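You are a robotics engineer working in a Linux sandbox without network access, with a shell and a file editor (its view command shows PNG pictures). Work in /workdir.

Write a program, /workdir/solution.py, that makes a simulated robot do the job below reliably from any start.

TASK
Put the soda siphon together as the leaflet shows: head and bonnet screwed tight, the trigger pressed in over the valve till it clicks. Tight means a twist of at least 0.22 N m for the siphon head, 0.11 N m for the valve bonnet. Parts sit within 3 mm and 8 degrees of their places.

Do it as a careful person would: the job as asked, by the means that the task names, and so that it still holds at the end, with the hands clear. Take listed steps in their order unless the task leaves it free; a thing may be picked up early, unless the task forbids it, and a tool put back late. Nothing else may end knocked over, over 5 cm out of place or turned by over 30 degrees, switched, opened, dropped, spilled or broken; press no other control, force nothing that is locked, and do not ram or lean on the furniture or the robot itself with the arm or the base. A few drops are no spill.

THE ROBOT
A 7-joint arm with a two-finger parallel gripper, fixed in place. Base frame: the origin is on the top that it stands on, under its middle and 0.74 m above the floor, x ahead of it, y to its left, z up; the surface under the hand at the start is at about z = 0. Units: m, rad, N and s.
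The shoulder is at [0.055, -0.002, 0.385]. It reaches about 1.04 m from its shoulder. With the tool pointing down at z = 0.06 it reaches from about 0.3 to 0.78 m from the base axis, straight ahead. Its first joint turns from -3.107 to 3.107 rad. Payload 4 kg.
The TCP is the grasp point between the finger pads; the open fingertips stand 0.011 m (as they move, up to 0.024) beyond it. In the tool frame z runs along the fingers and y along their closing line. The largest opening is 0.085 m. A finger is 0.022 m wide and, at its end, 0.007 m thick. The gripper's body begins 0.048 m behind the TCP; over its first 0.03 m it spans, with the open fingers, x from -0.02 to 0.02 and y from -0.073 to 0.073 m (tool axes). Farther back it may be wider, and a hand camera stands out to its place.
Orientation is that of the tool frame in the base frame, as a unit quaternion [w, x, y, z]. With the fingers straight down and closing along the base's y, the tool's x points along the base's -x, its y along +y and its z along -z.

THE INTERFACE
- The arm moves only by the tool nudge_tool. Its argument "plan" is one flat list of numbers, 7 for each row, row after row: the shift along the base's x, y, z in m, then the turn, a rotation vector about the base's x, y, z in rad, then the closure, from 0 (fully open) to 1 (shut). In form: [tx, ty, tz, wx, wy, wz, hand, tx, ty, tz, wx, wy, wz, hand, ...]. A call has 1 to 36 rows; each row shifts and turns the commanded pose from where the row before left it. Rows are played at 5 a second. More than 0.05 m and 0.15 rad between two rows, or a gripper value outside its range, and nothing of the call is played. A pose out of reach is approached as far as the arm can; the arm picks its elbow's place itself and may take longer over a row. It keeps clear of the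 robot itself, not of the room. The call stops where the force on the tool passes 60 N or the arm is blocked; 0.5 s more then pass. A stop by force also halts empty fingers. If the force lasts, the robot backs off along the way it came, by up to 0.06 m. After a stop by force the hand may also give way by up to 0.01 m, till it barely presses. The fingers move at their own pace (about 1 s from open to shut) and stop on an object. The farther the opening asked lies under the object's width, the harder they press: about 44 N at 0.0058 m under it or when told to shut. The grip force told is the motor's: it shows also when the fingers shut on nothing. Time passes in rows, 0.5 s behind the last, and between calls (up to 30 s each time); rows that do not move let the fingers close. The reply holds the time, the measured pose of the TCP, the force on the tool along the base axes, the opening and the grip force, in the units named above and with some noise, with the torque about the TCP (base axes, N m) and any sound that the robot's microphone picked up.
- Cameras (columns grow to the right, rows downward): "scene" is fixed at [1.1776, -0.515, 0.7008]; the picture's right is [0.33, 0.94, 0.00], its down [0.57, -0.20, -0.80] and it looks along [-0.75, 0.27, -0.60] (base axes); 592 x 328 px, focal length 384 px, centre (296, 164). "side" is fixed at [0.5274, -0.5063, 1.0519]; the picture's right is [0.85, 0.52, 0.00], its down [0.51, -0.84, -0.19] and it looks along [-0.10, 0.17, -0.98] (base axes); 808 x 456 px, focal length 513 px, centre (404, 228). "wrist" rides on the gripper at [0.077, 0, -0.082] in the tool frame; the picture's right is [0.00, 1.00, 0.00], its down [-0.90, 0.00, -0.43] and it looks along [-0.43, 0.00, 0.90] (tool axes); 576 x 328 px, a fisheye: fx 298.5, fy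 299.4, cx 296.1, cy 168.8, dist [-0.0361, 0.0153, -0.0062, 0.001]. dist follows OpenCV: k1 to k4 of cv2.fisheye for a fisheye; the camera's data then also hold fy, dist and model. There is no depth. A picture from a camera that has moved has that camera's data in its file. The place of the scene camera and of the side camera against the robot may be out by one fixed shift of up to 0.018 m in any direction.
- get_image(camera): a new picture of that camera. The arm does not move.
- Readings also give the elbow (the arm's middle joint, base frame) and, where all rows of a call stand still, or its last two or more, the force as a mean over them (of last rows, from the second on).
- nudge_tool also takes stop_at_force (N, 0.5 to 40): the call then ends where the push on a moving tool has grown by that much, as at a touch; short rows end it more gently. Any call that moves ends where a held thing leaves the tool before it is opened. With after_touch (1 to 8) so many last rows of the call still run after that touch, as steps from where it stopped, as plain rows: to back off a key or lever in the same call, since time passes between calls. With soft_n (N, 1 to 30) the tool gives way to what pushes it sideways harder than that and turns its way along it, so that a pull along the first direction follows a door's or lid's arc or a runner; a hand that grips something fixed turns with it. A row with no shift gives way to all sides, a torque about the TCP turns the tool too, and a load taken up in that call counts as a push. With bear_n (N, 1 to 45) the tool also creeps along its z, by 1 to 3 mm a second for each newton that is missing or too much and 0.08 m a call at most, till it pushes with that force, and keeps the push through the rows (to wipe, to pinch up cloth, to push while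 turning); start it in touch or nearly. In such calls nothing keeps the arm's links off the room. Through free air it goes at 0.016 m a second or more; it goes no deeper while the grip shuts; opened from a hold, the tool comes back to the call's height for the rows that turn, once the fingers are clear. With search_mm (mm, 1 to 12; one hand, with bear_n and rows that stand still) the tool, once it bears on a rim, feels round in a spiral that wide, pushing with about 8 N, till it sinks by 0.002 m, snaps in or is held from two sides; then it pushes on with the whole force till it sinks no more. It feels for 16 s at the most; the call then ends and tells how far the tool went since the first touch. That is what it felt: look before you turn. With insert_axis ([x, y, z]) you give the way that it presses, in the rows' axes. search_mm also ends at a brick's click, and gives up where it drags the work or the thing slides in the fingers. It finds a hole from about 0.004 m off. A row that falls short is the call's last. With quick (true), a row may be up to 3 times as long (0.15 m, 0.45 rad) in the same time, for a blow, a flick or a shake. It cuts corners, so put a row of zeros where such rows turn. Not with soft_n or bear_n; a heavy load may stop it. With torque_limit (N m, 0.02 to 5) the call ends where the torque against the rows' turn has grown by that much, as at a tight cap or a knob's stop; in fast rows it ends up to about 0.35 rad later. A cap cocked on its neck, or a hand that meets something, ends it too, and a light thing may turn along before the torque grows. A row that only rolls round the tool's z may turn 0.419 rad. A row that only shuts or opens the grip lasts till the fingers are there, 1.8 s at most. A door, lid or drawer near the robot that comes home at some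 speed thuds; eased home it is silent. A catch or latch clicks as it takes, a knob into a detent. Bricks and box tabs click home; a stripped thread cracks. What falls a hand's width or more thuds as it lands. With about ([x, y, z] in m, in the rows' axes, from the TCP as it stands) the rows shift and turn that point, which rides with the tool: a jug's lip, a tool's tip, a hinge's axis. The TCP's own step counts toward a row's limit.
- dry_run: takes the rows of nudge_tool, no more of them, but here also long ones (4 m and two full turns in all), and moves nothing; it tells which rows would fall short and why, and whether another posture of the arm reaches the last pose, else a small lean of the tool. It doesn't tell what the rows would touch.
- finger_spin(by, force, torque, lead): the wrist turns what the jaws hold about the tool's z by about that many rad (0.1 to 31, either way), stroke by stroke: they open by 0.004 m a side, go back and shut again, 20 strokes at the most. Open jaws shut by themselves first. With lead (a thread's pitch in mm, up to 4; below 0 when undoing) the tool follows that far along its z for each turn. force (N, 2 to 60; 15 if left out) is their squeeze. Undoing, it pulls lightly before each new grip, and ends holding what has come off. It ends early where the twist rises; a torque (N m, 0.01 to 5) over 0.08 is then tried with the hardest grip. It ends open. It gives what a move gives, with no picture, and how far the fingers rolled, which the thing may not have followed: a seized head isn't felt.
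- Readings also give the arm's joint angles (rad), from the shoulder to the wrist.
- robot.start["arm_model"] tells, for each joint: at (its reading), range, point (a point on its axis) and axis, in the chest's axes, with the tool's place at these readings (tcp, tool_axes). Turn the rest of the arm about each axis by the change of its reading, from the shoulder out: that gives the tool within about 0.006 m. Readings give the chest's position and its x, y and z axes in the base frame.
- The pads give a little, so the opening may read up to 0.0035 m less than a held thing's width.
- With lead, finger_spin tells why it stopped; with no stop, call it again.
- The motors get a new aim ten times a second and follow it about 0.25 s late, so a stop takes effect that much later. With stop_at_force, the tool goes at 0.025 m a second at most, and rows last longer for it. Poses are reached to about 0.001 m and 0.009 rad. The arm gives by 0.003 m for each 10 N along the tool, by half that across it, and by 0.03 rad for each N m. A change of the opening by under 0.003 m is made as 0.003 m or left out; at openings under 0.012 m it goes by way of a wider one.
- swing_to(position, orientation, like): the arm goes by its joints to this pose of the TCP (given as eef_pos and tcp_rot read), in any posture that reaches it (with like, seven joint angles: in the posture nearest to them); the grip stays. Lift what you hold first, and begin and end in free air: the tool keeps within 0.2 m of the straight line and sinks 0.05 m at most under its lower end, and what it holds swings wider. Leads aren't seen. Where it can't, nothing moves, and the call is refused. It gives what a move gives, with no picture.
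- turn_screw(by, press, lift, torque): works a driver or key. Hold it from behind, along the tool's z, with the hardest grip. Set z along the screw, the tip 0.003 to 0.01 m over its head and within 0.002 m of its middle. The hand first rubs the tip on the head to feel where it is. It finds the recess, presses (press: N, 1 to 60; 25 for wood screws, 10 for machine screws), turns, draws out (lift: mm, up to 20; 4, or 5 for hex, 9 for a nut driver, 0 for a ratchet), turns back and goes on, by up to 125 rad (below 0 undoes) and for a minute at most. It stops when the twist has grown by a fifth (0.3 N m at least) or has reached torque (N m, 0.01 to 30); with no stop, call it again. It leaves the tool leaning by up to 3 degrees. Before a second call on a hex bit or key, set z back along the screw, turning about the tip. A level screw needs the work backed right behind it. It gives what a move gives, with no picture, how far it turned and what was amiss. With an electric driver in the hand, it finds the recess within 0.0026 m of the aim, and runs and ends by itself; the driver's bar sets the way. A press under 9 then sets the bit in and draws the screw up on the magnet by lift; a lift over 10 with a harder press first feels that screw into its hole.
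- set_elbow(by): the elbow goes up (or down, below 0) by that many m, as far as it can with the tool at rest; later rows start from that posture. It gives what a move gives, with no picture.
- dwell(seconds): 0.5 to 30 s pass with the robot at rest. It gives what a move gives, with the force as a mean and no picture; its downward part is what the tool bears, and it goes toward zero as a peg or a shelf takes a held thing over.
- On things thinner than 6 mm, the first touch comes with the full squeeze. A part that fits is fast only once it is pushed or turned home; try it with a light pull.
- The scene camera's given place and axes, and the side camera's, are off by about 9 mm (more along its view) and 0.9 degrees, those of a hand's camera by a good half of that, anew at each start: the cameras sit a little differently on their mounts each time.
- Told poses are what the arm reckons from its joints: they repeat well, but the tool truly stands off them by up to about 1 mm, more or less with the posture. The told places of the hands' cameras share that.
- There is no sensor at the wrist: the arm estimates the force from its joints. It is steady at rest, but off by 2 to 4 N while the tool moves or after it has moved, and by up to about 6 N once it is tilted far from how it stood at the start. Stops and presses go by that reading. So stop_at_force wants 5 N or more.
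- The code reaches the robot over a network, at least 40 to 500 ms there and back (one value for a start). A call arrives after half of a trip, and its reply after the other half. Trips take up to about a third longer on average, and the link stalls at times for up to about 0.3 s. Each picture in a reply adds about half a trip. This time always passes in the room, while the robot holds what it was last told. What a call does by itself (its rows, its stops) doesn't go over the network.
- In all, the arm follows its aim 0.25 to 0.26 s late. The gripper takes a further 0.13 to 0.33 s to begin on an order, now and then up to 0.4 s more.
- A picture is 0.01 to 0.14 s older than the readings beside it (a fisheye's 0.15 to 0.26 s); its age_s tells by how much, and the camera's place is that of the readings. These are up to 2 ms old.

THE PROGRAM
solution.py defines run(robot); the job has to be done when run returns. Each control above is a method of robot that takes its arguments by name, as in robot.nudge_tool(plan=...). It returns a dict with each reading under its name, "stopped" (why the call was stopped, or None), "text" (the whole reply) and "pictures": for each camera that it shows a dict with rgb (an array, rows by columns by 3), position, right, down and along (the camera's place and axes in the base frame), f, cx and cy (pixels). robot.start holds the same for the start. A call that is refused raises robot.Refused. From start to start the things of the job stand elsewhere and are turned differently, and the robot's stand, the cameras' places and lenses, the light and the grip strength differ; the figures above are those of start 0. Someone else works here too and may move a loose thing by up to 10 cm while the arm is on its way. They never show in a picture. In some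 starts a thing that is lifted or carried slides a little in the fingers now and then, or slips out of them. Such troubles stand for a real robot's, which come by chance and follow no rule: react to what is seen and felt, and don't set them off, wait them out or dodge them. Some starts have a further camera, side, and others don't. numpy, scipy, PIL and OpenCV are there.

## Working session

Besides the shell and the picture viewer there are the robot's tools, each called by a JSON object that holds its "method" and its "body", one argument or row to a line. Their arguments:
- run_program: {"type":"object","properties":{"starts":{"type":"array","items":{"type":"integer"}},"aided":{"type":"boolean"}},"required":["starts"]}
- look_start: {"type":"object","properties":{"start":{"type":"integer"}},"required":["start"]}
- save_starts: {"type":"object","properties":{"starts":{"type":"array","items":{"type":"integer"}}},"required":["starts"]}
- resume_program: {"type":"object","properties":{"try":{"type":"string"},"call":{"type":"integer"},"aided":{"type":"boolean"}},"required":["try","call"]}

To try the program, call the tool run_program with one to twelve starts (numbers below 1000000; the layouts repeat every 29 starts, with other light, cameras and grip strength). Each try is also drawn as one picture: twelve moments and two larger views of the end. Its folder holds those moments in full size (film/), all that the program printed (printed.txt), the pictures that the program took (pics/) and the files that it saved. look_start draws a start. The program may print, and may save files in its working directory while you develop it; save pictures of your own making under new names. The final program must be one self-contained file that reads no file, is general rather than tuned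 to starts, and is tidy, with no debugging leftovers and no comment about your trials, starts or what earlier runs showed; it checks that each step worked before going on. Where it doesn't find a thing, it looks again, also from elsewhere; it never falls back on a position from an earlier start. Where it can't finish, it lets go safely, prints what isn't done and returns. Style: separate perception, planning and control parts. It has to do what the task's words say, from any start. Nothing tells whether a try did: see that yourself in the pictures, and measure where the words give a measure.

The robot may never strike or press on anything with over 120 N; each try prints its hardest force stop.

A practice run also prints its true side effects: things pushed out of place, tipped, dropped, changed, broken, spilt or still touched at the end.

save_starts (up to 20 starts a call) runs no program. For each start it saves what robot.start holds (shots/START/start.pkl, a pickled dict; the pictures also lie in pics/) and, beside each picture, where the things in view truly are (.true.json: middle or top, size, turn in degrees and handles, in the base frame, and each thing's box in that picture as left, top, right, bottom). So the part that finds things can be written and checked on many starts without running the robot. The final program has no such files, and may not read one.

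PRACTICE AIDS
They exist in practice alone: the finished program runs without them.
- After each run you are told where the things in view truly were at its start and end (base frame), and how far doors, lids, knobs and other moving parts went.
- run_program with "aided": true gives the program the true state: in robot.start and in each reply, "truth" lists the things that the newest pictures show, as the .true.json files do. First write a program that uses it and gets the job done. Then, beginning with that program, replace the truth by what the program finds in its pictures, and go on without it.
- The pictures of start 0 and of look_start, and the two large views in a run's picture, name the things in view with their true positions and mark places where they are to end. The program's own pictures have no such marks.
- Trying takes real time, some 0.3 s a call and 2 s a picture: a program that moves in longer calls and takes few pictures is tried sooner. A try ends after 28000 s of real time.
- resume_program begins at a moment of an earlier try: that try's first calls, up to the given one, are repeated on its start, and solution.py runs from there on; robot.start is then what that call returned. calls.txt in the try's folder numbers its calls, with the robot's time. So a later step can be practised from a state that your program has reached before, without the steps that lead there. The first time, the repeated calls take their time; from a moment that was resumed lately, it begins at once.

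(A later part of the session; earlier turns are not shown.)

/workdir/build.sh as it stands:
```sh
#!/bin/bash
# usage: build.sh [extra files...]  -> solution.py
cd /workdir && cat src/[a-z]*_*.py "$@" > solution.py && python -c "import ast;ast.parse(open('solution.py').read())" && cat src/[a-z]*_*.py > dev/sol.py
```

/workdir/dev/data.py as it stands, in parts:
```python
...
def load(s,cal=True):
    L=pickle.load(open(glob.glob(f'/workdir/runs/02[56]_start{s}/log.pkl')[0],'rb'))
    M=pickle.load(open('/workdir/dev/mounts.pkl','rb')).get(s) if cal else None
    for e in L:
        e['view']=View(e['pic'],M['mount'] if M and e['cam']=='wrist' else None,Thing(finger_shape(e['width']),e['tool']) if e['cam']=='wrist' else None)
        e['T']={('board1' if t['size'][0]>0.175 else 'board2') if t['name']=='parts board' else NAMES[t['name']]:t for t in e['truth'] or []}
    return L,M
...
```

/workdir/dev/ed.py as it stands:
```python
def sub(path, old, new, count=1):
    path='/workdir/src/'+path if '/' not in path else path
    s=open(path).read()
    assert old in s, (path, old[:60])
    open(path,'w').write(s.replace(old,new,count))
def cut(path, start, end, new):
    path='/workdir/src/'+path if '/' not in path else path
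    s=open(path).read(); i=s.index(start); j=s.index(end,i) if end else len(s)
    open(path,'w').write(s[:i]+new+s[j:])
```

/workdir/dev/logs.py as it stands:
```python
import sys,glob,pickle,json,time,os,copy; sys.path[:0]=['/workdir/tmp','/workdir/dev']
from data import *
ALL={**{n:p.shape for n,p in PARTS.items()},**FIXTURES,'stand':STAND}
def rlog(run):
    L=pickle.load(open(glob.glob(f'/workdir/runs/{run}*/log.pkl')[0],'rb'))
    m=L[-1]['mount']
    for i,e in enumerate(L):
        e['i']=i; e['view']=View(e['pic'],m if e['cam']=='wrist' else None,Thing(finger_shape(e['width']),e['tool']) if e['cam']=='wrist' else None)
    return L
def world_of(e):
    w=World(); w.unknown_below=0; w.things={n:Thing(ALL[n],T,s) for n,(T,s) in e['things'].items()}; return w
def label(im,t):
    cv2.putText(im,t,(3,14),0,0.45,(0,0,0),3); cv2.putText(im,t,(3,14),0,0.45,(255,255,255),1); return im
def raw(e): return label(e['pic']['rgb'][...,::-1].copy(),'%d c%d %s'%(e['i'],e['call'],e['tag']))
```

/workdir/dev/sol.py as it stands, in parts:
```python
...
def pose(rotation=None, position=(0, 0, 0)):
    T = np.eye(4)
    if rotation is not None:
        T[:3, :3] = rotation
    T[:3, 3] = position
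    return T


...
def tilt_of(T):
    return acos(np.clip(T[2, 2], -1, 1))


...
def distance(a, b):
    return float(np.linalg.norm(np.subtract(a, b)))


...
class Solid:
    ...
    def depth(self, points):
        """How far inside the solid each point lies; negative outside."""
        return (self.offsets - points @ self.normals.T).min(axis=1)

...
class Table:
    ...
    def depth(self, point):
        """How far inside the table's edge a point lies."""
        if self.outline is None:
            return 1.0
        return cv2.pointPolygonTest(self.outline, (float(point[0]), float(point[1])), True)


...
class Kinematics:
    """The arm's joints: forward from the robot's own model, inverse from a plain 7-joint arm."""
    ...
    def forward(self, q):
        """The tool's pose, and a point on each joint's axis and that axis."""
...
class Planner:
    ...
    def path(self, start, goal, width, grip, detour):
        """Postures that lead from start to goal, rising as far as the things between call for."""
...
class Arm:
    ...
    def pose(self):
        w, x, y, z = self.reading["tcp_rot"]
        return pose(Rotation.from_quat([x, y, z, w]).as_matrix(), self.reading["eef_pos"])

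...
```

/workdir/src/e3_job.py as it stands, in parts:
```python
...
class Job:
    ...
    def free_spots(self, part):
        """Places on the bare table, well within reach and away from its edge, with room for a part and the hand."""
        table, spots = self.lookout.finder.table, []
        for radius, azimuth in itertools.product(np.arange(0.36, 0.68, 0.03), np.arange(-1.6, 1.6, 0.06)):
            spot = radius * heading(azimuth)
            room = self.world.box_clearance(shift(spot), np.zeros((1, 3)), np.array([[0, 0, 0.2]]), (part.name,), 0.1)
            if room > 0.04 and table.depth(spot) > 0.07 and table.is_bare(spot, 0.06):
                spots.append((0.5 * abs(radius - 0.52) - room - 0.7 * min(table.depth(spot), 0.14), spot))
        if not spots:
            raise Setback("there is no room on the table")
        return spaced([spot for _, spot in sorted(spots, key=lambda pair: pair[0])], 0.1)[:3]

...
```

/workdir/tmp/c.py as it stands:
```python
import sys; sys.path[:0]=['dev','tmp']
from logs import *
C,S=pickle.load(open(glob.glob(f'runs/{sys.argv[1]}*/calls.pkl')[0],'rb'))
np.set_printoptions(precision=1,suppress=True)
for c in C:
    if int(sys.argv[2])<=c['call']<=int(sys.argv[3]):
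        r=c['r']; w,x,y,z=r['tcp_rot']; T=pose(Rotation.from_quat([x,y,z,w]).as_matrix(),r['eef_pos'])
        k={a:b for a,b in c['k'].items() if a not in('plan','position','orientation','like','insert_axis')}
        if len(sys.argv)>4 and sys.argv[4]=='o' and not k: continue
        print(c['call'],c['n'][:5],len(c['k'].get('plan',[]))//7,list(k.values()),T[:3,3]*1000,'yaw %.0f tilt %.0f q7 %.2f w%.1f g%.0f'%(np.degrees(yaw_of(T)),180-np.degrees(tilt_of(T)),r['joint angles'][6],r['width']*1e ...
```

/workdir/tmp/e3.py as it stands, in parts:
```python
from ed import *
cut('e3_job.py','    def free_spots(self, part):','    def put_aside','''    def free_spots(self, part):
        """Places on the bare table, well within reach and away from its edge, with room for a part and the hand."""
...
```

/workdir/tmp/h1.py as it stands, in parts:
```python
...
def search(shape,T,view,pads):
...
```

View /workdir/tmp/m1.png

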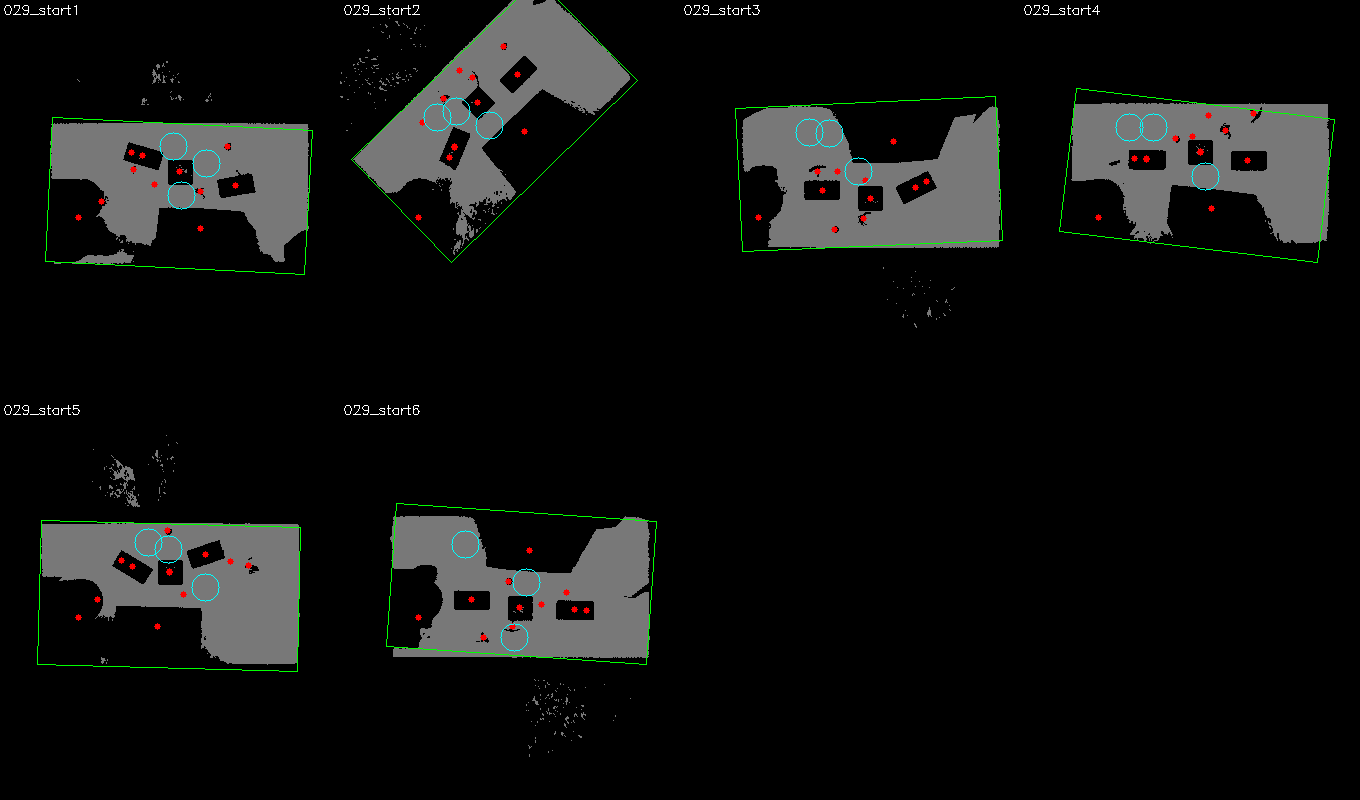

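```bash
cd /workdir && cat > tmp/e4.py <<'EOF'
from ed import *
sub('e3_job.py','''                spots.append((0.5 * abs(radius - 0.52) - room - 0.7 * min(table.depth(spot), 0.14), spot))
''','''                openness = room + 0.7 * min(table.depth(spot), 0.13) + 0.5 * min(distance(spot, bottle), 0.2)
                spots.append((0.5 * abs(radius - 0.52) - openness, spot))
''')
sub('e3_job.py','table, spots = self.lookout.finder.table, []','table, bottle, spots = self.lookout.finder.table, self.world.things["bottle"].pose[:3, 3], []')
EOF
PYTHONPATH=dev python tmp/e4.py; ./build.sh dev/trace.py
```

```text
(no output)
```

{"method": "run_program", "body": {
  "starts": [1,2,4,7,9,10,11,12],
  "aided": true
}}

```text
start 1: the program ran to its end; ended at 1171 s after 476 calls; force stops 0; side effects: none; picture: runs/030_start1/film.png
truly, at the start (base frame, m): dip tube middle [0.258, -0.238, 0.078], turned 16.0 degrees; neck seal middle [0.316, -0.221, 0.027], turned 16.0 degrees; valve stem middle [0.271, -0.153, 0.005], turned -164.0 degrees; valve spring middle [0.375, -0.075, 0.012], turned 98.0 degrees; siphon head middle [0.601, -0.043, 0.016], turned 71.0 degrees; valve bonnet middle [0.738, -0.267, 0.011], turned 24.0 degrees; siphon trigger middle [0.792, -0.132, 0.013], turned 151.0 degrees; leaflet middle [0.602, 0.144, 0.133], turned 3.0 degrees; siphon bottle middle [0.5, -0.14, 0.078], turned 0.0 degrees
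truly, at the end (base frame, m): dip tube middle [0.5, -0.141, 0.106], turned 45.0 degrees; neck seal middle [0.5, -0.141, 0.16], turned 44.0 degrees; valve stem middle [0.5, -0.14, 0.2], turned 149.0 degrees; valve spring middle [0.5, -0.14, 0.196], turned 147.0 degrees; siphon head middle [0.511, -0.139, 0.172], turned 4.0 degrees; valve bonnet middle [0.5, -0.14, 0.203], turned 26.0 degrees; siphon trigger middle [0.465, -0.143, 0.206], turned 5.0 degrees; siphon bottle middle [0.5, -0.14, 0.078], turned -1.0 degrees; parts board middle [0.316, -0.221, 0.036], turned 16.0 degrees; leaflet middle [0.602, 0.144, 0.133], turned 3.0 degrees
The stem: no free way was found.
The siphon is put together.

start 2: the program ran to its end; ended at 791 s after 339 calls; force stops 0; side effects: none; picture: runs/030_start2/film.png
truly, at the start (base frame, m): dip tube middle [0.151, -0.211, 0.078], turned -68.0 degrees; neck seal middle [0.173, -0.267, 0.027], turned -68.0 degrees; valve stem middle [0.015, -0.388, 0.023], turned 2.0 degrees; valve spring middle [0.196, -0.646, 0.012], turned 109.0 degrees; siphon head middle [0.117, -0.51, 0.016], turned -132.0 degrees; valve bonnet middle [0.417, -0.77, 0.011], turned 99.0 degrees; siphon trigger middle [0.261, -0.611, 0.007], turned 79.0 degrees; leaflet middle [0.527, -0.341, 0.133], turned -45.0 degrees; siphon bottle middle [0.29, -0.488, 0.078], turned -45.0 degrees; parts board middle [0.173, -0.267, 0.036], turned -68.0 degrees
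truly, at the end (base frame, m): dip tube middle [0.291, -0.488, 0.106], turned 4.0 degrees; neck seal middle [0.291, -0.488, 0.16], turned 2.0 degrees; valve stem middle [0.291, -0.488, 0.2], turned 78.0 degrees; siphon head middle [0.295, -0.478, 0.172], turned 66.0 degrees; valve bonnet middle [0.29, -0.488, 0.203], turned -169.0 degrees; siphon trigger middle [0.276, -0.52, 0.206], turned 66.0 degrees; siphon bottle middle [0.29, -0.488, 0.078], turned -45.0 degrees; leaflet middle [0.527, -0.341, 0.133], turned -45.0 degrees; parts board middle [0.173, -0.267, 0.036], turned -68.0 degrees
The siphon is put together.

start 4: the program ran to its end; ended at 904 s after 352 calls; force stops 0; side effects: none; picture: runs/030_start4/film.png
truly, at the start (base frame, m): dip tube middle [0.174, -0.206, 0.078], turned 1.0 degrees; neck seal middle [0.234, -0.205, 0.027], turned 1.0 degrees; valve stem middle [0.543, -0.422, 0.023], turned 0.0 degrees; valve spring middle [0.463, -0.319, 0.012], turned -139.0 degrees; siphon head middle [0.626, -0.348, 0.016], turned 65.0 degrees; valve bonnet middle [0.379, -0.308, 0.011], turned -153.0 degrees; siphon trigger middle [0.769, -0.432, 0.007], turned 140.0 degrees; siphon bottle middle [0.5, -0.24, 0.078], turned 0.0 degrees; parts board middle [0.234, -0.205, 0.036], turned 1.0 degrees
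truly, at the end (base frame, m): dip tube middle [0.5, -0.24, 0.106], turned 63.0 degrees; neck seal middle [0.499, -0.24, 0.16], turned 44.0 degrees; valve stem middle [0.5, -0.241, 0.2], turned -175.0 degrees; valve spring middle [0.5, -0.241, 0.196], turned -10.0 degrees; siphon head middle [0.491, -0.233, 0.172], turned 139.0 degrees; valve bonnet middle [0.5, -0.24, 0.203], turned -18.0 degrees; siphon trigger middle [0.526, -0.263, 0.206], turned 141.0 degrees; siphon bottle middle [0.5, -0.24, 0.078], turned 0.0 degrees; leaflet middle [0.557, 0.043, 0.133], turned 7.0 degrees; parts board middle [0.74, -0.2, 0.017], turned 0.0 degrees
The siphon is put together.

start 7: the program ran to its end; ended at 815 s after 324 calls; force stops 0; side effects: sif head on the floor; picture: runs/030_start7/film.png
truly, at the start (base frame, m): dip tube middle [0.021, -0.238, 0.078], turned -32.0 degrees; neck seal middle [0.072, -0.27, 0.027], turned -32.0 degrees; valve stem middle [0.133, -0.262, 0.035], turned -113.0 degrees; valve spring middle [0.264, -0.597, 0.012], turned -109.0 degrees; siphon head middle [0.431, -0.73, 0.016], turned 114.0 degrees; valve bonnet middle [0.155, -0.555, 0.011], turned -83.0 degrees; siphon trigger middle [0.376, -0.47, 0.007], turned 26.0 degrees; siphon bottle middle [0.255, -0.453, 0.078], turned -45.0 degrees; parts board middle [0.072, -0.27, 0.036], turned -32.0 degrees; parts board middle [0.453, -0.594, 0.017], turned -45.0 degrees; leaflet middle [0.436, -0.214, 0.133], turned -53.0 degrees
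truly, at the end (base frame, m): dip tube middle [0.255, -0.453, 0.106], turned 79.0 degrees; neck seal middle [0.254, -0.453, 0.162], turned 43.0 degrees; valve stem middle [0.133, -0.262, 0.035], turned -113.0 degrees; valve spring middle [0.264, -0.597, 0.012], turned -109.0 degrees; siphon head middle [-0.061, -0.865, -0.724], turned 143.0 degrees; valve bonnet middle [0.155, -0.555, 0.011], turned -83.0 degrees; siphon trigger middle [0.376, -0.47, 0.007], turned 26.0 degrees; parts board middle [0.072, -0.27, 0.036], turned -32.0 degrees; leaflet middle [0.436, -0.214, 0.133], turned -53.0 degrees
The head: it slipped out of the fingers.
The head: it wasn't found.
The head: it wasn't found.
Not finished: the head couldn't be fitted. Still to be fitted: head, stem, spring, bonnet, trigger.

start 9: the program ran to its end; ended at 813 s after 327 calls; force stops 0; side effects: none; picture: runs/030_start9/film.png
truly, at the start (base frame, m): dip tube middle [0.163, -0.252, 0.078], turned -21.0 degrees; neck seal middle [0.219, -0.273, 0.027], turned -21.0 degrees; valve stem middle [0.069, -0.338, 0.023], turned 88.0 degrees; valve spring middle [0.27, -0.142, 0.012], turned -106.0 degrees; siphon head middle [0.485, -0.392, 0.016], turned -66.0 degrees; valve bonnet middle [0.499, -0.283, 0.011], turned -14.0 degrees; siphon trigger middle [0.694, -0.31, 0.007], turned 123.0 degrees; siphon bottle middle [0.4, -0.24, 0.078], turned 0.0 degrees; parts board middle [0.219, -0.273, 0.036], turned -21.0 degrees; leaflet middle [0.487, 0.037, 0.133], turned 3.0 degrees; parts board middle [0.64, -0.2, 0.017], turned 0.0 degrees
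truly, at the end (base frame, m): dip tube middle [0.4, -0.241, 0.106], turned 18.0 degrees; neck seal middle [0.4, -0.241, 0.16], turned 47.0 degrees; valve stem middle [0.4, -0.241, 0.2], turned -121.0 degrees; valve spring middle [0.4, -0.24, 0.196], turned -114.0 degrees; siphon head middle [0.391, -0.233, 0.172], turned 141.0 degrees; valve bonnet middle [0.4, -0.24, 0.203], turned -150.0 degrees; siphon trigger middle [0.427, -0.262, 0.206], turned 143.0 degrees; siphon bottle middle [0.4, -0.24, 0.078], turned 0.0 degrees; parts board middle [0.64, -0.2, 0.017], turned 0.0 degrees; leaflet middle [0.487, 0.037, 0.133], turned 3.0 degrees; parts board middle [0.219, -0.273, 0.036], turned -21.0 degrees
The siphon is put together.

start 10: the program ran to its end; ended at 815 s after 320 calls; force stops 0; side effects: none; picture: runs/030_start10/film.png
truly, at the start (base frame, m): dip tube middle [0.163, -0.261, 0.078], turned 33.0 degrees; neck seal middle [0.213, -0.228, 0.027], turned 33.0 degrees; valve stem middle [0.219, -0.291, 0.023], turned -114.0 degrees; valve spring middle [0.745, -0.36, 0.012], turned 0.0 degrees; siphon head middle [0.321, -0.407, 0.016], turned -32.0 degrees; valve bonnet middle [0.504, -0.165, 0.011], turned -54.0 degrees; siphon trigger middle [0.703, -0.32, 0.007], turned 160.0 degrees; leaflet middle [0.457, 0.032, 0.133], turned 8.0 degrees; parts board middle [0.64, -0.2, 0.017], turned 0.0 degrees; siphon bottle middle [0.4, -0.24, 0.078], turned 0.0 degrees
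truly, at the end (base frame, m): dip tube middle [0.4, -0.24, 0.106], turned 42.0 degrees; neck seal middle [0.4, -0.241, 0.16], turned 39.0 degrees; valve stem middle [0.4, -0.24, 0.2], turned 61.0 degrees; valve spring middle [0.4, -0.24, 0.196], turned 136.0 degrees; siphon head middle [0.391, -0.233, 0.172], turned 138.0 degrees; valve bonnet middle [0.4, -0.24, 0.203], turned 71.0 degrees; siphon trigger middle [0.426, -0.263, 0.206], turned 139.0 degrees; siphon bottle middle [0.4, -0.24, 0.078], turned -1.0 degrees; parts board middle [0.64, -0.2, 0.017], turned 0.0 degrees; leaflet middle [0.457, 0.032, 0.133], turned 8.0 degrees; parts board middle [0.213, -0.228, 0.036], turned 33.0 degrees
The siphon is put together.

start 11: the program ran to its end; ended at 911 s after 338 calls; force stops 0; side effects: none; picture: runs/030_start11/film.png
truly, at the start (base frame, m): dip tube middle [0.117, -0.308, 0.078], turned 34.0 degrees; neck seal middle [0.167, -0.275, 0.027], turned 34.0 degrees; valve stem middle [0.216, -0.295, 0.035], turned -116.0 degrees; valve spring middle [0.789, -0.24, 0.012], turned 99.0 degrees; siphon head middle [0.393, -0.299, 0.016], turned -24.0 degrees; valve bonnet middle [0.53, -0.301, 0.011], turned 114.0 degrees; siphon trigger middle [0.581, -0.21, 0.007], turned -111.0 degrees; siphon bottle middle [0.4, -0.14, 0.078], turned 0.0 degrees; parts board middle [0.64, -0.1, 0.017], turned 0.0 degrees; parts board middle [0.167, -0.275, 0.036], turned 34.0 degrees
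truly, at the end (base frame, m): dip tube middle [0.4, -0.14, 0.106], turned 70.0 degrees; neck seal middle [0.401, -0.14, 0.16], turned 103.0 degrees; valve stem middle [0.401, -0.141, 0.2], turned -35.0 degrees; valve spring middle [0.401, -0.141, 0.196], turned -63.0 degrees; siphon head middle [0.39, -0.135, 0.172], turned 151.0 degrees; valve bonnet middle [0.4, -0.141, 0.203], turned 123.0 degrees; siphon trigger middle [0.431, -0.158, 0.206], turned 149.0 degrees; siphon bottle middle [0.4, -0.141, 0.078], turned 0.0 degrees; leaflet middle [0.383, 0.139, 0.133], turned 8.0 degrees; parts board middle [0.64, -0.1, 0.017], turned 0.0 degrees
The siphon is put together.

start 12: the program ran to its end; ended at 947 s after 381 calls; force stops 0; side effects: none; picture: runs/030_start12/film.png
truly, at the start (base frame, m): dip tube middle [0.822, 0.181, 0.078], turned -168.0 degrees; neck seal middle [0.763, 0.169, 0.027], turned -168.0 degrees; valve stem middle [0.563, 0.097, 0.023], turned -30.0 degrees; valve spring middle [0.3, 0.276, 0.012], turned 145.0 degrees; siphon head middle [0.443, 0.33, 0.016], turned 45.0 degrees; valve bonnet middle [0.246, 0.375, 0.011], turned 28.0 degrees; siphon trigger middle [0.168, 0.345, 0.007], turned -13.0 degrees; parts board middle [0.31, 0.15, 0.017], turned 180.0 degrees; siphon bottle middle [0.55, 0.19, 0.078], turned 180.0 degrees
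truly, at the end (base frame, m): dip tube middle [0.55, 0.19, 0.106], turned -1.0 degrees; neck seal middle [0.55, 0.191, 0.16], turned 47.0 degrees; valve stem middle [0.55, 0.189, 0.2], turned 13.0 degrees; valve spring middle [0.55, 0.19, 0.196], turned 164.0 degrees; siphon head middle [0.559, 0.196, 0.172], turned 33.0 degrees; valve bonnet middle [0.55, 0.19, 0.203], turned 85.0 degrees; siphon trigger middle [0.521, 0.171, 0.206], turned 31.0 degrees; siphon bottle middle [0.55, 0.19, 0.078], turned 180.0 degrees; leaflet middle [0.637, -0.115, 0.133], turned 168.0 degrees; parts board middle [0.763, 0.169, 0.036], turned -168.0 degrees; parts board middle [0.31, 0.15, 0.017], turned 180.0 degrees
The trigger: no free way was found.
The siphon is put together.
```

```bash
cd /workdir; python tmp/sum.py 030 | cut -c1-330; grep -n "head" runs/030_start7/trace.txt | head -12; python tmp/c.py 030_start7 98 118
```

```text
030_start1 F13@446 T0.9@107 q tu0.95 se1.26 se1.04 he0.89 he0.93 bo1.60 bo0.96 tr1.43 | yaw ['0'] ['5/4'] | stop 2 srch 0 | st se:set
      [205 499s] REFUSED swing_to it found no way there; nothing moved [-0.08, 0.68, 0.39, 1.85, 1.17, 0.22, 1.31] from [-0.08, 0.58, 0.58, 2.12, 1.81, -0.1
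      [205 499s] REFUSED swing_to it found no way there; nothing moved [-0.08, 0.41, 0.44, 1.95, 1.35, 0.28, 1.18] from [-0.08, 0.58, 0.58, 2.12, 1.81, -0.1
      [208 507s] REFUSED swing_to it found no way there; nothing moved [-0.34, 0.42, 0.34, 1.47, 0.69, 0.58, 1.89] from [-0.59, 0.07, 0.69, 1.73, 1.48, -0.0
      [208 507s] SETBACK in lay_down no free way was found
      [208 507s] REFUSED swing_to it found no way there; nothing moved [-0.33, 0.51, 0.35, 1.53, 0.7, 0.43, 1.88] from [-0.59, 0.07, 0.69, 1.73, 1.48, -0.08
      [208 507s] REFUSED swing_to it found no way there; nothing moved [-0.64, 0.45, 0.38, 1.62, 0.39, 0.76, 1.34] from [-0.59, 0.07, 0.69, 1.73, 1.48, -0.0
      [354 928s] REFUSED swing_to it found no way there; nothing moved [0.92, -0.31, -0.32, 2.04, -0.55, 1.65, -2.2] from [0.55, -0.15, -0.23, 2.09, -0.39, 
      [354 928s] REFUSED swing_to it found no way there; nothing moved [1.22, -0.24, -0.53, 2.07, -0.03, 1.39, -2.34] from [0.55, -0.15, -0.23, 2.09, -0.39,
      [354 928s] REFUSED swing_to it found no way there; nothing moved [0.98, -0.64, -0.13, 1.92, -0.38, 1.67, -2.09] from [0.55, -0.15, -0.23, 2.09, -0.39,
      [355 931s] REFUSED swing_to it found no way there; nothing moved [1.43, -0.18, -0.1, 1.72, -0.2, 1.88, -1.8] from [0.53, -0.2, -0.22, 1.75, -0.4, 1.84
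      [357 936s] REFUSED swing_to it found no way there; nothing moved [2.32, 0.09, 0.0, 2.31, 0.01, 1.06, -1.48] from [1.58, -0.3, 0.03, 2.23, -0.06, 1.24,
      [359 941s] REFUSED swing_to it found no way there; nothing moved [2.32, -0.04, 0.0, 2.16, 0.0, 1.34, -1.48] from [1.9, -0.79, 0.72, 2.19, -0.34, 1.42,
      [359 941s] REFUSED swing_to it found no way there; nothing moved [2.17, -0.32, 0.36, 2.23, -0.21, 1.27, 0.5] from [1.9, -0.79, 0.72, 2.19, -0.34, 1.42
      [361 951s] REFUSED swing_to it found no way there; nothing moved [2.43, 0.15, 0.0, 2.26, -0.08, 1.12, 2.29] from [2.35, -0.49, -0.14, 2.3, -0.15, 1.11
      [362 953s] REFUSED swing_to it found no way there; nothing moved [2.46, -0.18, -0.05, 2.12, -0.33, 1.02, 1.89] from [2.48, -0.48, -0.11, 2.0, -0.58, 0
      [362 953s] REFUSED swing_to it found no way there; nothing moved [1.59, -0.93, -0.25, 1.99, -0.4, 1.12, 0.55] from [2.48, -0.48, -0.11, 2.0, -0.58, 0.
      [362 953s] REFUSED swing_to it found no way there; nothing moved [1.83, -0.58, -0.03, 1.97, -0.41, 1.03, 1.14] from [2.48, -0.48, -0.11, 2.0, -0.58, 0
      [362 953s] REFUSED swing_to it found no way there; nothing moved [1.91, -0.67, -0.09, 1.9, -0.59, 0.9, 1.02] from [2.48, -0.48, -0.11, 2.0, -0.58, 0.8
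      [362 953s] REFUSED swing_to it found no way there; nothing moved [2.45, -0.16, -0.05, 2.13, -0.33, 0.99, 1.89] from [2.48, -0.48, -0.11, 2.0, -0.58, 0
      [362 953s] REFUSED swing_to it found no way there; nothing moved [2.05, -0.58, -0.11, 2.33, 0.05, 0.87, 1.82] from [2.48, -0.48, -0.11, 2.0, -0.58, 0.
      [362 953s] REFUSED swing_to it found no way there; nothing moved [2.04, 0.02, -0.18, 2.2, -0.49, 1.2, 1.7] from [2.48, -0.48, -0.11, 2.0, -0.58, 0.86,
      [413 1082s] held trigger moved [ 1.8 -0.3 -2.4] rot [0.2 2.3 0.9] e0.78 err[-0.8 -3.5  2.5] tilt 92/90 yaw 134/135
      [415 1084s] held trigger moved [0.3 0.1 0.6] rot [-0.1  0.2  0.2] e0.78 err[-1.1 -2.9  2.4] tilt 90/87 yaw 135/136
030_start10 F26@309 T1.3@101 q tu1.15 se1.04 he0.89 he0.66 bo1.58 bo1.54 tr1.18 | yaw ['135'] ['139/138'] | stop 0 srch 1 | st 
030_start11 F26@326 T0.6@110 q tu1.04 se1.05 se0.96 he0.92 he0.83 bo1.03 bo0.82 tr1.14 | yaw ['150'] ['149/151'] | stop 0 srch 1 | st se:set
030_start12 F26@365 T1.3@359 q tu0.85 tu1.11 se1.22 se1.01 he1.06 he0.75 bo1.60 bo1.51 tr1.47 | yaw ['30'] ['31/33'] | stop 0 srch 1 | st tu:ask se:set
      [331 852s] REFUSED swing_to it found no way there; nothing moved [1.99, 0.42, 0.99, 2.0, -0.44, 0.95, -2.57] from [1.56, 0.84, 0.42, 2.15, -1.03, 0.36
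      [331 852s] REFUSED swing_to it found no way there; nothing moved [1.84, 0.57, 0.77, 2.0, -0.66, 0.77, -2.38] from [1.56, 0.84, 0.42, 2.15, -1.03, 0.36
      [331 852s] REFUSED swing_to it found no way there; nothing moved [1.87, 0.54, 0.79, 1.94, -0.63, 0.85, -2.42] from [1.56, 0.84, 0.42, 2.15, -1.03, 0.3
      [331 852s] SETBACK in insert no free way was found
030_start2 F24@322 T0.7@329 q tu0.97 se1.27 se1.04 he1.04 he0.61 bo1.47 bo0.97 tr1.40 | yaw ['60'] ['65/66'] | stop 0 srch 1 | st se:set
030_start4 F26@342 T0.7@41 q tu0.96 se0.99 he0.88 he0.68 bo1.54 bo1.50 tr1.15 | yaw ['135'] ['141/139'] | stop 1 srch 2 | st 
030_start7 F5@243 T0.8@133 q tu0.73 se1.06 he-0.53 he-0.54 | yaw [] [] | stop 0 srch 1 | st he:loo
      [106 260s]     insert swing  [ 416.8 -744.2  341. ] F [0.4, -0.9, -0.7] tz -0.1 w32.8 ['heard: thud', 'stopped: the held thing left the tool']
      [106 260s] SETBACK in insert it slipped out of the fingers
      [107 262s]     locate:head swing  [ 444.6 -647.7  278.7] F [-0.1, -1.3, 3.2] tz -0.04 w32.8 ['heard: thud, thud']
      [215 515s] SETBACK in locate it wasn't found
      [323 807s] SETBACK in locate it wasn't found
030_start9 F27@313 T0.8@112 q tu0.77 se0.97 se0.91 he1.00 he0.64 bo1.24 bo1.44 tr1.30 | yaw ['135'] ['143/142'] | stop 0 srch 1 | st se:set
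      [82 201s] on_siphon seal q0.97 off [0.9 0.3 7.4] err[-0.1 -0.6 -0.3] tilt 10/19
29:[92 232s] note head q1.05 n2 err[1.3 0.  0.6] tilt 99/100 yaw 114/114
30:[96 240s] note head q1.04 n3 err[ 1.3 -0.   0.6] tilt 99/100 yaw 114/114
31:[96 240s] transfer head a100 back2 up0 tilt29 g0.1 c2.6
36:[107 262s]     locate:head swing  [ 444.6 -647.7  278.7] F [-0.1, -1.3, 3.2] tz -0.04 w32.8 ['heard: thud, thud']
37:[110 270s] note head q-1.00 n2 -
38:[114 277s] note head q0.49 n2 -
39:[118 284s] note head q1.24 n2 err[531.8 331.2 738.1] tilt 93/100 yaw -97/143
40:[125 296s] note head q-1.00 n2 -
41:[125 296s] note head q-1.00 n1 -
42:[130 306s] note head q0.06 n2 -
43:[134 312s] note head q0.77 n2 err[545.2 296.4 753. ] tilt 180/100 yaw -7/143
44:[138 321s] note head q-0.80 n2 -
98 swing 0 [] [ 388.8 -727.   119.3] yaw 76 tilt 30 q7 2.70 w56.3 g0 [-0.1, -2.7, 0.5] 0.11 
99 swing 0 [] [ 403.8 -718.1  120.4] yaw 27 tilt 29 q7 1.61 w56.3 g0 [-0.6, -0.1, 0.7] 0.11 
100 swing 0 [] [ 404.6 -718.3   83.2] yaw 27 tilt 29 q7 1.60 w56.3 g0 [0.3, -2.8, 1.3] 0.15 
102 nudge 2 [] [ 405.6 -720.7   73.5] yaw 27 tilt 29 q7 1.60 w56.3 g0 [1.6, -1.8, 1.4] 0.0 
103 nudge 10 [6] [ 414.  -737.9   38.5] yaw 27 tilt 29 q7 1.60 w56.3 g0 [-0.6, -1.3, 2.1] 0.05 
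104 nudge 1 [] [ 414.2 -738.1   39.4] yaw 27 tilt 29 q7 1.60 w40.3 g33 [-0.9, -0.4, 3.6] 0.0 
105 nudge 4 [] [ 413.7 -737.7   68.4] yaw 27 tilt 29 q7 1.60 w40.3 g33 [0.1, -2.2, 0.0] 0.07 
106 swing 0 [] [ 416.8 -744.2  341. ] yaw 27 tilt 29 q7 1.59 w32.8 g0 [0.4, -0.9, -0.7] -0.1 the held thing left the tool; 
107 swing 0 [] [ 444.6 -647.7  278.7] yaw 18 tilt 18 q7 1.28 w32.8 g0 [-0.1, -1.3, 3.2] -0.04 
109 swing 0 [] [ 354.6 -700.   278.9] yaw -138 tilt 18 q7 -1.13 w32.8 g0 [-0.3, -0.1, 2.7] 0.01 
111 swing 0 [] [ 351.5 -670.3  289.1] yaw -107 tilt 13 q7 -0.67 w32.8 g0 [1.6, -1.1, 0.3] -0.09 
113 swing 0 [] [ 447.  -614.5  278.6] yaw -13 tilt 18 q7 0.63 w32.8 g0 [-0.7, -2.5, 0.8] 0.08 
115 swing 0 [] [ 429.8 -750.9  247. ] yaw -35 tilt 40 q7 0.20 w32.8 g0 [-0.6, -1.6, 2.0] 0.01 
117 swing 0 [] [ 357.5 -792.7  247.7] yaw -85 tilt 40 q7 0.25 w32.8 g0 [1.6, -0.8, 2.8] -0.13 
```

```bash
cd /workdir && cat > tmp/r1.py <<'EOF'
import sys,re; sys.path[:0]=['dev','tmp']
from logs import *
np.set_printoptions(precision=2,suppress=True,linewidth=200)
for run in sorted(glob.glob(f'runs/{sys.argv[1]}*')):
    C,S=pickle.load(open(run+'/calls.pkl','rb')); K=Kinematics(S)
    for l in open(run+'/trace.txt'):
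        m=re.search(r'^\[(\d+).*REFUSED.*moved (\[.*?\]) from (\[.*?\])',l)
        if m:
            b,a=np.array(eval(m[2])),np.array(eval(m[3])); A,B=K.forward(a)[0],K.forward(b)[0]
            print(run[-3:],m[1],a,'->',b,(A[:3,3]*1e3).astype(int),(B[:3,3]*1e3).astype(int),'tilt %.0f %.0f'%(180-np.degrees(tilt_of(A)),180-np.degrees(tilt_of(B))))
print(K.limits.T)
EOF
python tmp/r1.py 030; grep -h "transfer head\|held head\|pick w4" runs/030*/trace.txt runs/029_start[13456]/trace.txt | cut -d' ' -f3- | cut -c1-70 | paste -sd' ' | sed 's/transfer head/\n/g; s/held head moved//g' | cut -c1-200
```

```text
rt1 205 [-0.08  0.58  0.58  2.12  1.81 -0.19  0.72] -> [-0.08  0.68  0.39  1.85  1.17  0.22  1.31] [ 482 -273  197] [ 583 -322  231] tilt 27 41
rt1 205 [-0.08  0.58  0.58  2.12  1.81 -0.19  0.72] -> [-0.08  0.41  0.44  1.95  1.35  0.28  1.18] [ 482 -273  197] [ 541 -354  356] tilt 27 50
rt1 208 [-0.59  0.07  0.69  1.73  1.48 -0.08  1.29] -> [-0.34  0.42  0.34  1.47  0.69  0.58  1.89] [ 283 -600  672] [ 541 -484  491] tilt 78 53
rt1 208 [-0.59  0.07  0.69  1.73  1.48 -0.08  1.29] -> [-0.33  0.51  0.35  1.53  0.7   0.43  1.88] [ 283 -600  672] [ 573 -474  423] tilt 78 51
rt1 208 [-0.59  0.07  0.69  1.73  1.48 -0.08  1.29] -> [-0.64  0.45  0.38  1.62  0.39  0.76  1.34] [ 283 -600  672] [ 303 -518  359] tilt 78 33
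rt1 354 [ 0.55 -0.15 -0.23  2.09 -0.39  1.47 -2.  ] -> [ 0.92 -0.31 -0.32  2.04 -0.55  1.65 -2.2 ] [ 85 193 405] [-62 165 460] tilt 25 30
rt1 354 [ 0.55 -0.15 -0.23  2.09 -0.39  1.47 -2.  ] -> [ 1.22 -0.24 -0.53  2.07 -0.03  1.39 -2.34] [ 85 193 405] [ 17 169 395] tilt 25 8
rt1 354 [ 0.55 -0.15 -0.23  2.09 -0.39  1.47 -2.  ] -> [ 0.98 -0.64 -0.13  1.92 -0.38  1.67 -2.09] [ 85 193 405] [ -4 149 518] tilt 25 20
rt1 355 [ 0.53 -0.2  -0.22  1.75 -0.4   1.84 -2.11] -> [ 1.43 -0.18 -0.1   1.72 -0.2   1.88 -1.8 ] [ 87 194 520] [  4 155 515] tilt 25 19
rt1 357 [ 1.58 -0.3   0.03  2.23 -0.06  1.24 -1.69] -> [ 2.32  0.09  0.    2.31  0.01  1.06 -1.48] [ 44 161 367] [-43 113 278] tilt 4 18
rt1 359 [ 1.9  -0.79  0.72  2.19 -0.34  1.42 -1.3 ] -> [ 2.32 -0.04  0.    2.16  0.    1.34 -1.48] [ 23 132 489] [-46 112 347] tilt 48 18
rt1 359 [ 1.9  -0.79  0.72  2.19 -0.34  1.42 -1.3 ] -> [ 2.17 -0.32  0.36  2.23 -0.21  1.27  0.5 ] [ 23 132 489] [-42 136 381] tilt 48 18
rt1 361 [ 2.35 -0.49 -0.14  2.3  -0.15  1.11  1.32] -> [ 2.43  0.15  0.    2.26 -0.08  1.12  2.29] [-103   74  378] [-73  84 280] tilt 13 23
rt1 362 [ 2.48 -0.48 -0.11  2.   -0.58  0.86  1.49] -> [ 2.46 -0.18 -0.05  2.12 -0.33  1.02  1.89] [-294   58  580] [-215   94  393] tilt 52 19
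rt1 362 [ 2.48 -0.48 -0.11  2.   -0.58  0.86  1.49] -> [ 1.59 -0.93 -0.25  1.99 -0.4   1.12  0.55] [-294   58  580] [-124  152  600] tilt 52 54
rt1 362 [ 2.48 -0.48 -0.11  2.   -0.58  0.86  1.49] -> [ 1.83 -0.58 -0.03  1.97 -0.41  1.03  1.14] [-294   58  580] [-124  236  580] tilt 52 47
rt1 362 [ 2.48 -0.48 -0.11  2.   -0.58  0.86  1.49] -> [ 1.91 -0.67 -0.09  1.9  -0.59  0.9   1.02] [-294   58  580] [-193  198  684] tilt 52 64
rt1 362 [ 2.48 -0.48 -0.11  2.   -0.58  0.86  1.49] -> [ 2.45 -0.16 -0.05  2.13 -0.33  0.99  1.89] [-294   58  580] [-218  101  385] tilt 52 19
rt1 362 [ 2.48 -0.48 -0.11  2.   -0.58  0.86  1.49] -> [ 2.05 -0.58 -0.11  2.33  0.05  0.87  1.82] [-294   58  580] [-58 199 411] tilt 52 30
rt1 362 [ 2.48 -0.48 -0.11  2.   -0.58  0.86  1.49] -> [ 2.04  0.02 -0.18  2.2  -0.49  1.2   1.7 ] [-294   58  580] [-165   70  345] tilt 52 29
t12 331 [ 1.56  0.84  0.42  2.15 -1.03  0.36 -2.06] -> [ 1.99  0.42  0.99  2.   -0.44  0.95 -2.57] [172 349  58] [170 347 271] tilt 0 0
t12 331 [ 1.56  0.84  0.42  2.15 -1.03  0.36 -2.06] -> [ 1.84  0.57  0.77  2.   -0.66  0.77 -2.38] [172 349  58] [154 399 204] tilt 0 4
t12 331 [ 1.56  0.84  0.42  2.15 -1.03  0.36 -2.06] -> [ 1.87  0.54  0.79  1.94 -0.63  0.85 -2.42] [172 349  58] [142 415 229] tilt 0 6
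[[-3.05 -2.2  -3.05  0.03 -3.05 -2.04 -3.05]
 [ 3.05  2.2   3.05  2.53  3.05  2.04  3.05]]

 a90 back-8 up0 tilt10 g-0.3 c2.0 pick w40.5 f28  [ 0.3 -0.4  0.4] rot [-0.   0.6 -0.3] e0.61 err[-0.5 - 
 a90 back-8 up0 tilt10 g-0.3 c2.0 pick w40.3 f37  [ 0.  -0.   0.3] rot [ 0.3  0.7 -0.1] e0.59 err[-0.1 -  [-0.  -0.1  0.1] rot [ 0.   0.1 -0. ] e0.60 err[-0.5 - 
 a80 back-4 up0 tilt20 g-0.1 c2.1 pick w40.3 f38  [ 0.7  0.1 -0.1] rot [0.2 0.8 0.5] e0.51 err[ 0.5 -0.6 
 a90 back-8 up0 tilt10 g-0.3 c2.0 pick w40.4 f39  [0.5 0.1 0.1] rot [ 0.4  0.5 -0.1] e0.61 err[-0.8 -0.5 
 a90 back-8 up0 tilt10 g-0.3 c2.1 pick w40.4 f31  [-5.1 -0.1 -1.9] rot [ 0.8  3.  -0.1] e0.56 err[0.2 0.  [ 0.1 -0.3 -0.2] rot [ 0.2 -0.1 -0.1] e0.55 err[0.4 0. 
 a90 back-8 up0 tilt10 g-0.3 c2.6 pick w40.5 f36  [0.2 0.2 0.1] rot [0.4 0.8 0.3] e0.56 err[-0.6 -1.1  0 
 a100 back2 up0 tilt29 g0.1 c2.6 pick w40.3 f33 
 a72 back0 up0 tilt31 g0.0 c1.9 pick w42.0 f33  [-0.3  0.1  0. ] rot [-0.1  0.5  0. ] e0.44 err[-0.7 - 
 a90 back-8 up0 tilt10 g-0.3 c2.0 pick w40.5 f28  [ 0.2 -0.3  0.2] rot [-0.   0.5 -0.2] e0.60 err[-0.5 - 
 a90 back-8 up0 tilt10 g-0.3 c2.5 pick w40.5 f34  [ 0.2  0.1 -0. ] rot [ 0.5  0.3 -0.2] e0.59 err[-0.4   
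 a90 back-8 up0 tilt10 g-0.3 c2.5 pick w40.5 f36  [ 0.  -0.3  0.8] rot [-0.   0.9 -0.1] e0.53 err[-0.    
 a60 back2 up0 tilt42 g0.1 c2.2 pick w42.0 f31  [-1.  -0.1  0.2] rot [-0.2 -1.9  0.3] e0.67 err[ 0.5 -  [-0.2  0.   0.4] rot [-0.1 -0.1  0.1] e0.70 err[-0.2 - 
 a60 back2 up0 tilt42 g0.1 c1.9 pick w42.0 f35  [ 0.7 -0.2 -0.5] rot [-0.4  0.4 -0.2] e0.49 err[-0.6  
```

```bash
cd /workdir && grep -v REFUSED runs/030_start1/trace.txt | awk -F'[[ ]' '$2<40 || $2>335' | cut -c1-170; grep -h "on_siphon tube\|state_of tube\|held tube\|insert z" runs/030_start12/trace.txt | head -8 | cut -c1-150
```

```text
[27 74s] note trigger q0.95 n12 err[-684.6  138.9    9.9] tilt 32/69 yaw 84/151
[27 74s] survey mount [ 3.5  1.8 -5.7] err[-0.8 -0.9  3.5] tilt 0/0 missing [] cpu 19
[32 107s] note tube q1.20 n2 err[-0.4 -0.3 -0.3] tilt 0/0
[32 107s] transfer tube a0 back0 up0 tilt0 g0.0 c0.6
[37 115s] confirm q1.38 err[-0.6 -0.2 -0.3] tilt 0/0
[343 897s] note trigger q0.21 n2 -
[343 897s] note trigger q0.03 n1 -
[348 906s] note trigger q0.80 n2 err[-371.7  336.4   -5.6] tilt 83/69 yaw -27/151
[353 924s] note trigger q0.46 n2 -
[365 961s] note trigger q-0.09 n1 -
[374 993s] note trigger q0.66 n2 err[-721.4  426.8   14.4] tilt 180/69 yaw 117/151
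[378 1004s] note trigger q0.91 n2 err[-784.8   46.7   -6.5] tilt 90/69 yaw 168/151
[385 1022s] note trigger q-0.62 n2 -
[385 1022s] note trigger q-0.70 n1 -
[392 1041s] note trigger q0.91 n2 err[-7.4 -0.9  6.5] tilt 80/69 yaw 143/151
[399 1057s] note trigger q1.31 n2 err[ 0.6 -1.3  0.5] tilt 70/69 yaw 151/151
[399 1057s] transfer trigger NONE
[399 1057s] transfer trigger a90 back6 up0 tilt20 g0.2 c6.2
[399 1057s] stopover up [0. 1. 0.]
[404 1067s] confirm q1.25 err[ 0.7 -1.8  0.5] tilt 70/69 yaw 151/151
[408 1075s] pick w8.1 f36
[413 1082s] held trigger moved [ 1.8 -0.3 -2.4] rot [0.2 2.3 0.9] e0.78 err[-0.8 -3.5  2.5] tilt 92/90 yaw 134/135
[415 1084s] held trigger moved [0.3 0.1 0.6] rot [-0.1  0.2  0.2] e0.78 err[-1.1 -2.9  2.4] tilt 90/87 yaw 135/136
[427 1108s] note trigger q1.50 n2 err[ 0.5 -1.1 -0.5] tilt 90/90 yaw 136/136
[427 1108s] transfer trigger a66 back8 up2 tilt24 g1.3 c4.1
[432 1115s] confirm q1.55 err[-0.5 -1.2 -0.5] tilt 90/90 yaw 136/136
[436 1122s] pick w8.1 f35
[443 1140s] held trigger moved [ 1.1  0.  -0.8] rot [-0.2 -0.5  0.1] e0.68 err[-1.4 -1.1  0.7] tilt 0/0 yaw 5/5
[443 1140s] drift head [ 0.1  0.4 -0. ]
[446 1148s]     insert nudge bear_n=12 [ 465.8 -120.2  212.2] F [-4.4, 2.0, 11.6] tz 0.32 w8.1 ['heard: snap']
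[448 1153s] insert z179.1
[455 1167s] on_siphon trigger q1.43 off [-0.4 -0.   0.8] err[-2.3 -0.5  1.2] tilt 0/0 yaw 5/5
[455 1167s] state_of trigger home
[52 149s] held tube moved [ 0.6 -0.1  0.1] rot [-0.1  0.3  0. ] e0.69 err[-0.4  0.2 -0.2] tilt 0/0
[56 162s] insert z39.9
[60 172s] on_siphon tube q0.85 off [-0.9 -3.6 -0.2] err[-0.2 -1.7 -0.5] tilt 2/0
[60 172s] state_of tube askew
[69 186s] held tube moved [0.8 0.8 0.1] rot [-0.8  1.1  0. ] e0.62 err[-0.2 -0.4 -0.5] tilt 2/2
[71 188s] held tube moved [-0.2  0.3  0.1] rot [-0.2 -0.   0. ] e0.60 err[ 0.7 -0.5 -1.2] tilt 0/0
[75 201s] insert z39.5
[79 209s] on_siphon tube q1.11 off [-1.8 -2.3  0.2] err[-0.6 -0.5 -0.1] tilt 1/0
```

```bash
cd /workdir && for r in 10 11 12 2 4 7 9; do grep -B3 -A2 "search=" runs/030_start$r/trace.txt | cut -c1-150 | grep -v "drift\|transfer\|pick\|confirm"; echo; done
```

```text
[71 177s]     insert nudge stop_a=6 [ 399.7 -239.9  192.6] F [-0.2, 0.0, 1.3] tz -0.03 w25.8 ['stopped in row 10: force']
[72 178s]     insert nudge stop_a=7 [ 399.8 -239.6  192.2] F [-0.6, 0.0, 1.0] tz -0.09 w25.8 ['stopped in row 4: force']
[73 182s]     insert nudge bear_n=8,search=3 [ 400.1 -240.5  180.9] F [-1.2, 0.3, 2.4] tz -0.06 w25.8 ['the tool went since the first touch: [-0.0001,
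[75 185s] insert z157.9
[79 193s] on_siphon seal q1.04 off [ 0.5 -0.9  1.1] err[-0.1  0.2  0.4] tilt 1/2

[322 859s]     insert nudge stop_a=6 [ 415.  -177.4  215.5] F [0.0, -2.0, 4.7] tz 0.31 w7.9 ['stopped in row 8: force']
[323 861s]     insert nudge stop_a=7 [ 416.1 -175.4  212.9] F [2.8, -0.2, 2.1] tz 0.44 w7.9 ['stopped in row 4: force']
[324 879s]     insert nudge bear_n=8,search=3 [ 413.9 -175.8  205.2] F [5.7, 3.0, 12.3] tz 0.29 w7.9 ['the tool went since the first touch: [-0.0023, 
[325 883s]     insert nudge bear_n=12 [ 413.8 -175.9  205.2] F [4.5, 2.9, 12.8] tz 0.12 w7.9 []
[326 887s]     insert nudge bear_n=25 [ 415.7 -175.1  203. ] F [6.7, 2.6, 25.1] tz 0.03 w7.9 ['heard: snap']

[97 250s]     insert nudge stop_a=6 [550.8 190.5 193.9] F [-0.8, -0.9, -0.1] tz 0.04 w26.8 ['stopped in row 10: force']
[98 252s]     insert nudge stop_a=7 [550.5 190.3 193. ] F [-1.0, -0.5, 0.6] tz 0.05 w26.8 ['stopped in row 4: force']
[99 260s]     insert nudge bear_n=8,search=3 [550.9 189.9 187.3] F [1.7, 0.0, 1.0] tz -0.01 w26.4 ['the tool went since the first touch: [0.0001, -0.0
[101 264s] insert z163.5
[105 272s] on_siphon seal q1.22 off [ 0.8 -0.8  6.8] err[ 0.1 -0.5  0.1] tilt 11/13

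[312 741s]     insert nudge stop_a=6 [ 257.8 -506.5  220.2] F [0.0, 0.2, 3.2] tz -0.03 w8.0 ['stopped in row 6: force']
[313 743s]     insert nudge stop_a=7 [ 257.8 -506.4  220.2] F [-0.4, 0.3, 3.3] tz 0.08 w8.0 ['stopped in row 4: force']
[314 747s]     insert nudge bear_n=8,search=3 [ 254.4 -506.4  214.8] F [1.8, -1.1, 2.3] tz 0.2 w8.0 ['the tool went since the first touch: [-0.0034, 0
[317 749s] held trigger moved [ 0.3 -0.2 -0.1] rot [-0.2  0.  -0.2] e0.74 err[-0.  -0.8  0.4] tilt 0/1 yaw 65/65

[78 201s]     insert nudge stop_a=6 [ 500.3 -240.4  193.3] F [-0.1, -0.2, 1.8] tz 0.19 w26.7 ['stopped in row 9: force']
[79 203s]     insert nudge stop_a=7 [ 500.9 -240.4  192.5] F [0.1, -0.2, 0.4] tz 0.2 w26.7 ['stopped in row 4: force']
[80 206s]     insert nudge bear_n=8,search=3 [ 499.7 -240.4  180.5] F [0.5, -1.1, 1.1] tz 0.31 w26.7 ['the tool went since the first touch: [-0.0012, 
[82 210s] insert z157.0
[86 218s] on_siphon seal q0.99 off [-0.  -0.4  0.2] err[ 0.1  0.7 -0.5] tilt 2/1
--
[231 556s]     insert nudge stop_a=6 [ 503.5 -239.4  237.1] F [-0.6, 0.1, 1.1] tz 0.17 w11.6 ['stopped in row 20: force']
[232 558s]     insert nudge stop_a=7 [ 503.4 -239.5  236.9] F [-0.4, 0.0, 0.7] tz 0.16 w11.6 ['stopped in row 4: force']
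[233 561s]     insert nudge bear_n=8,search=3 [ 502.8 -240.3  226.7] F [-0.3, 0.6, 1.1] tz 0.29 w11.6 ['the tool went since the first touch: [-0.0005,
[235 565s] insert z188.8
[241 578s] state_of spring home

[77 198s]     insert nudge stop_a=6 [ 255.2 -453.4  193.4] F [0.2, -1.2, 1.2] tz 0.07 w26.9 ['stopped in row 10: force']
[78 200s]     insert nudge stop_a=7 [ 255.2 -453.1  193. ] F [-0.7, -1.4, 1.3] tz 0.07 w26.9 ['stopped in row 4: force']
[79 206s]     insert nudge bear_n=8,search=3 [ 254.5 -453.2  181.6] F [0.8, -1.3, 2.3] tz 0.03 w26.9 ['the tool went since the first touch: [-0.0009, 
[81 209s] insert z157.6
[85 217s] on_siphon seal q1.06 off [-0.4 -0.6  1.5] err[ 0.9 -0.2 -0.2] tilt 4/5

[74 179s]     insert nudge stop_a=6 [ 400.  -242.   193.4] F [-0.1, -2.1, 1.9] tz -0.1 w26.0 ['stopped in row 9: force']
[75 180s]     insert nudge stop_a=7 [ 400.  -241.9  192.7] F [-0.4, -0.8, 0.8] tz -0.14 w26.0 ['stopped in row 3: force']
[76 190s]     insert nudge bear_n=8,search=3 [ 400.7 -240.8  184.2] F [-1.1, -1.5, 1.3] tz -0.03 w26.0 ['the tool went since the first touch: [0.0006,
[78 194s] insert z159.7
[82 201s] on_siphon seal q0.97 off [0.9 0.3 7.4] err[-0.1 -0.6 -0.3] tilt 10/19
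```

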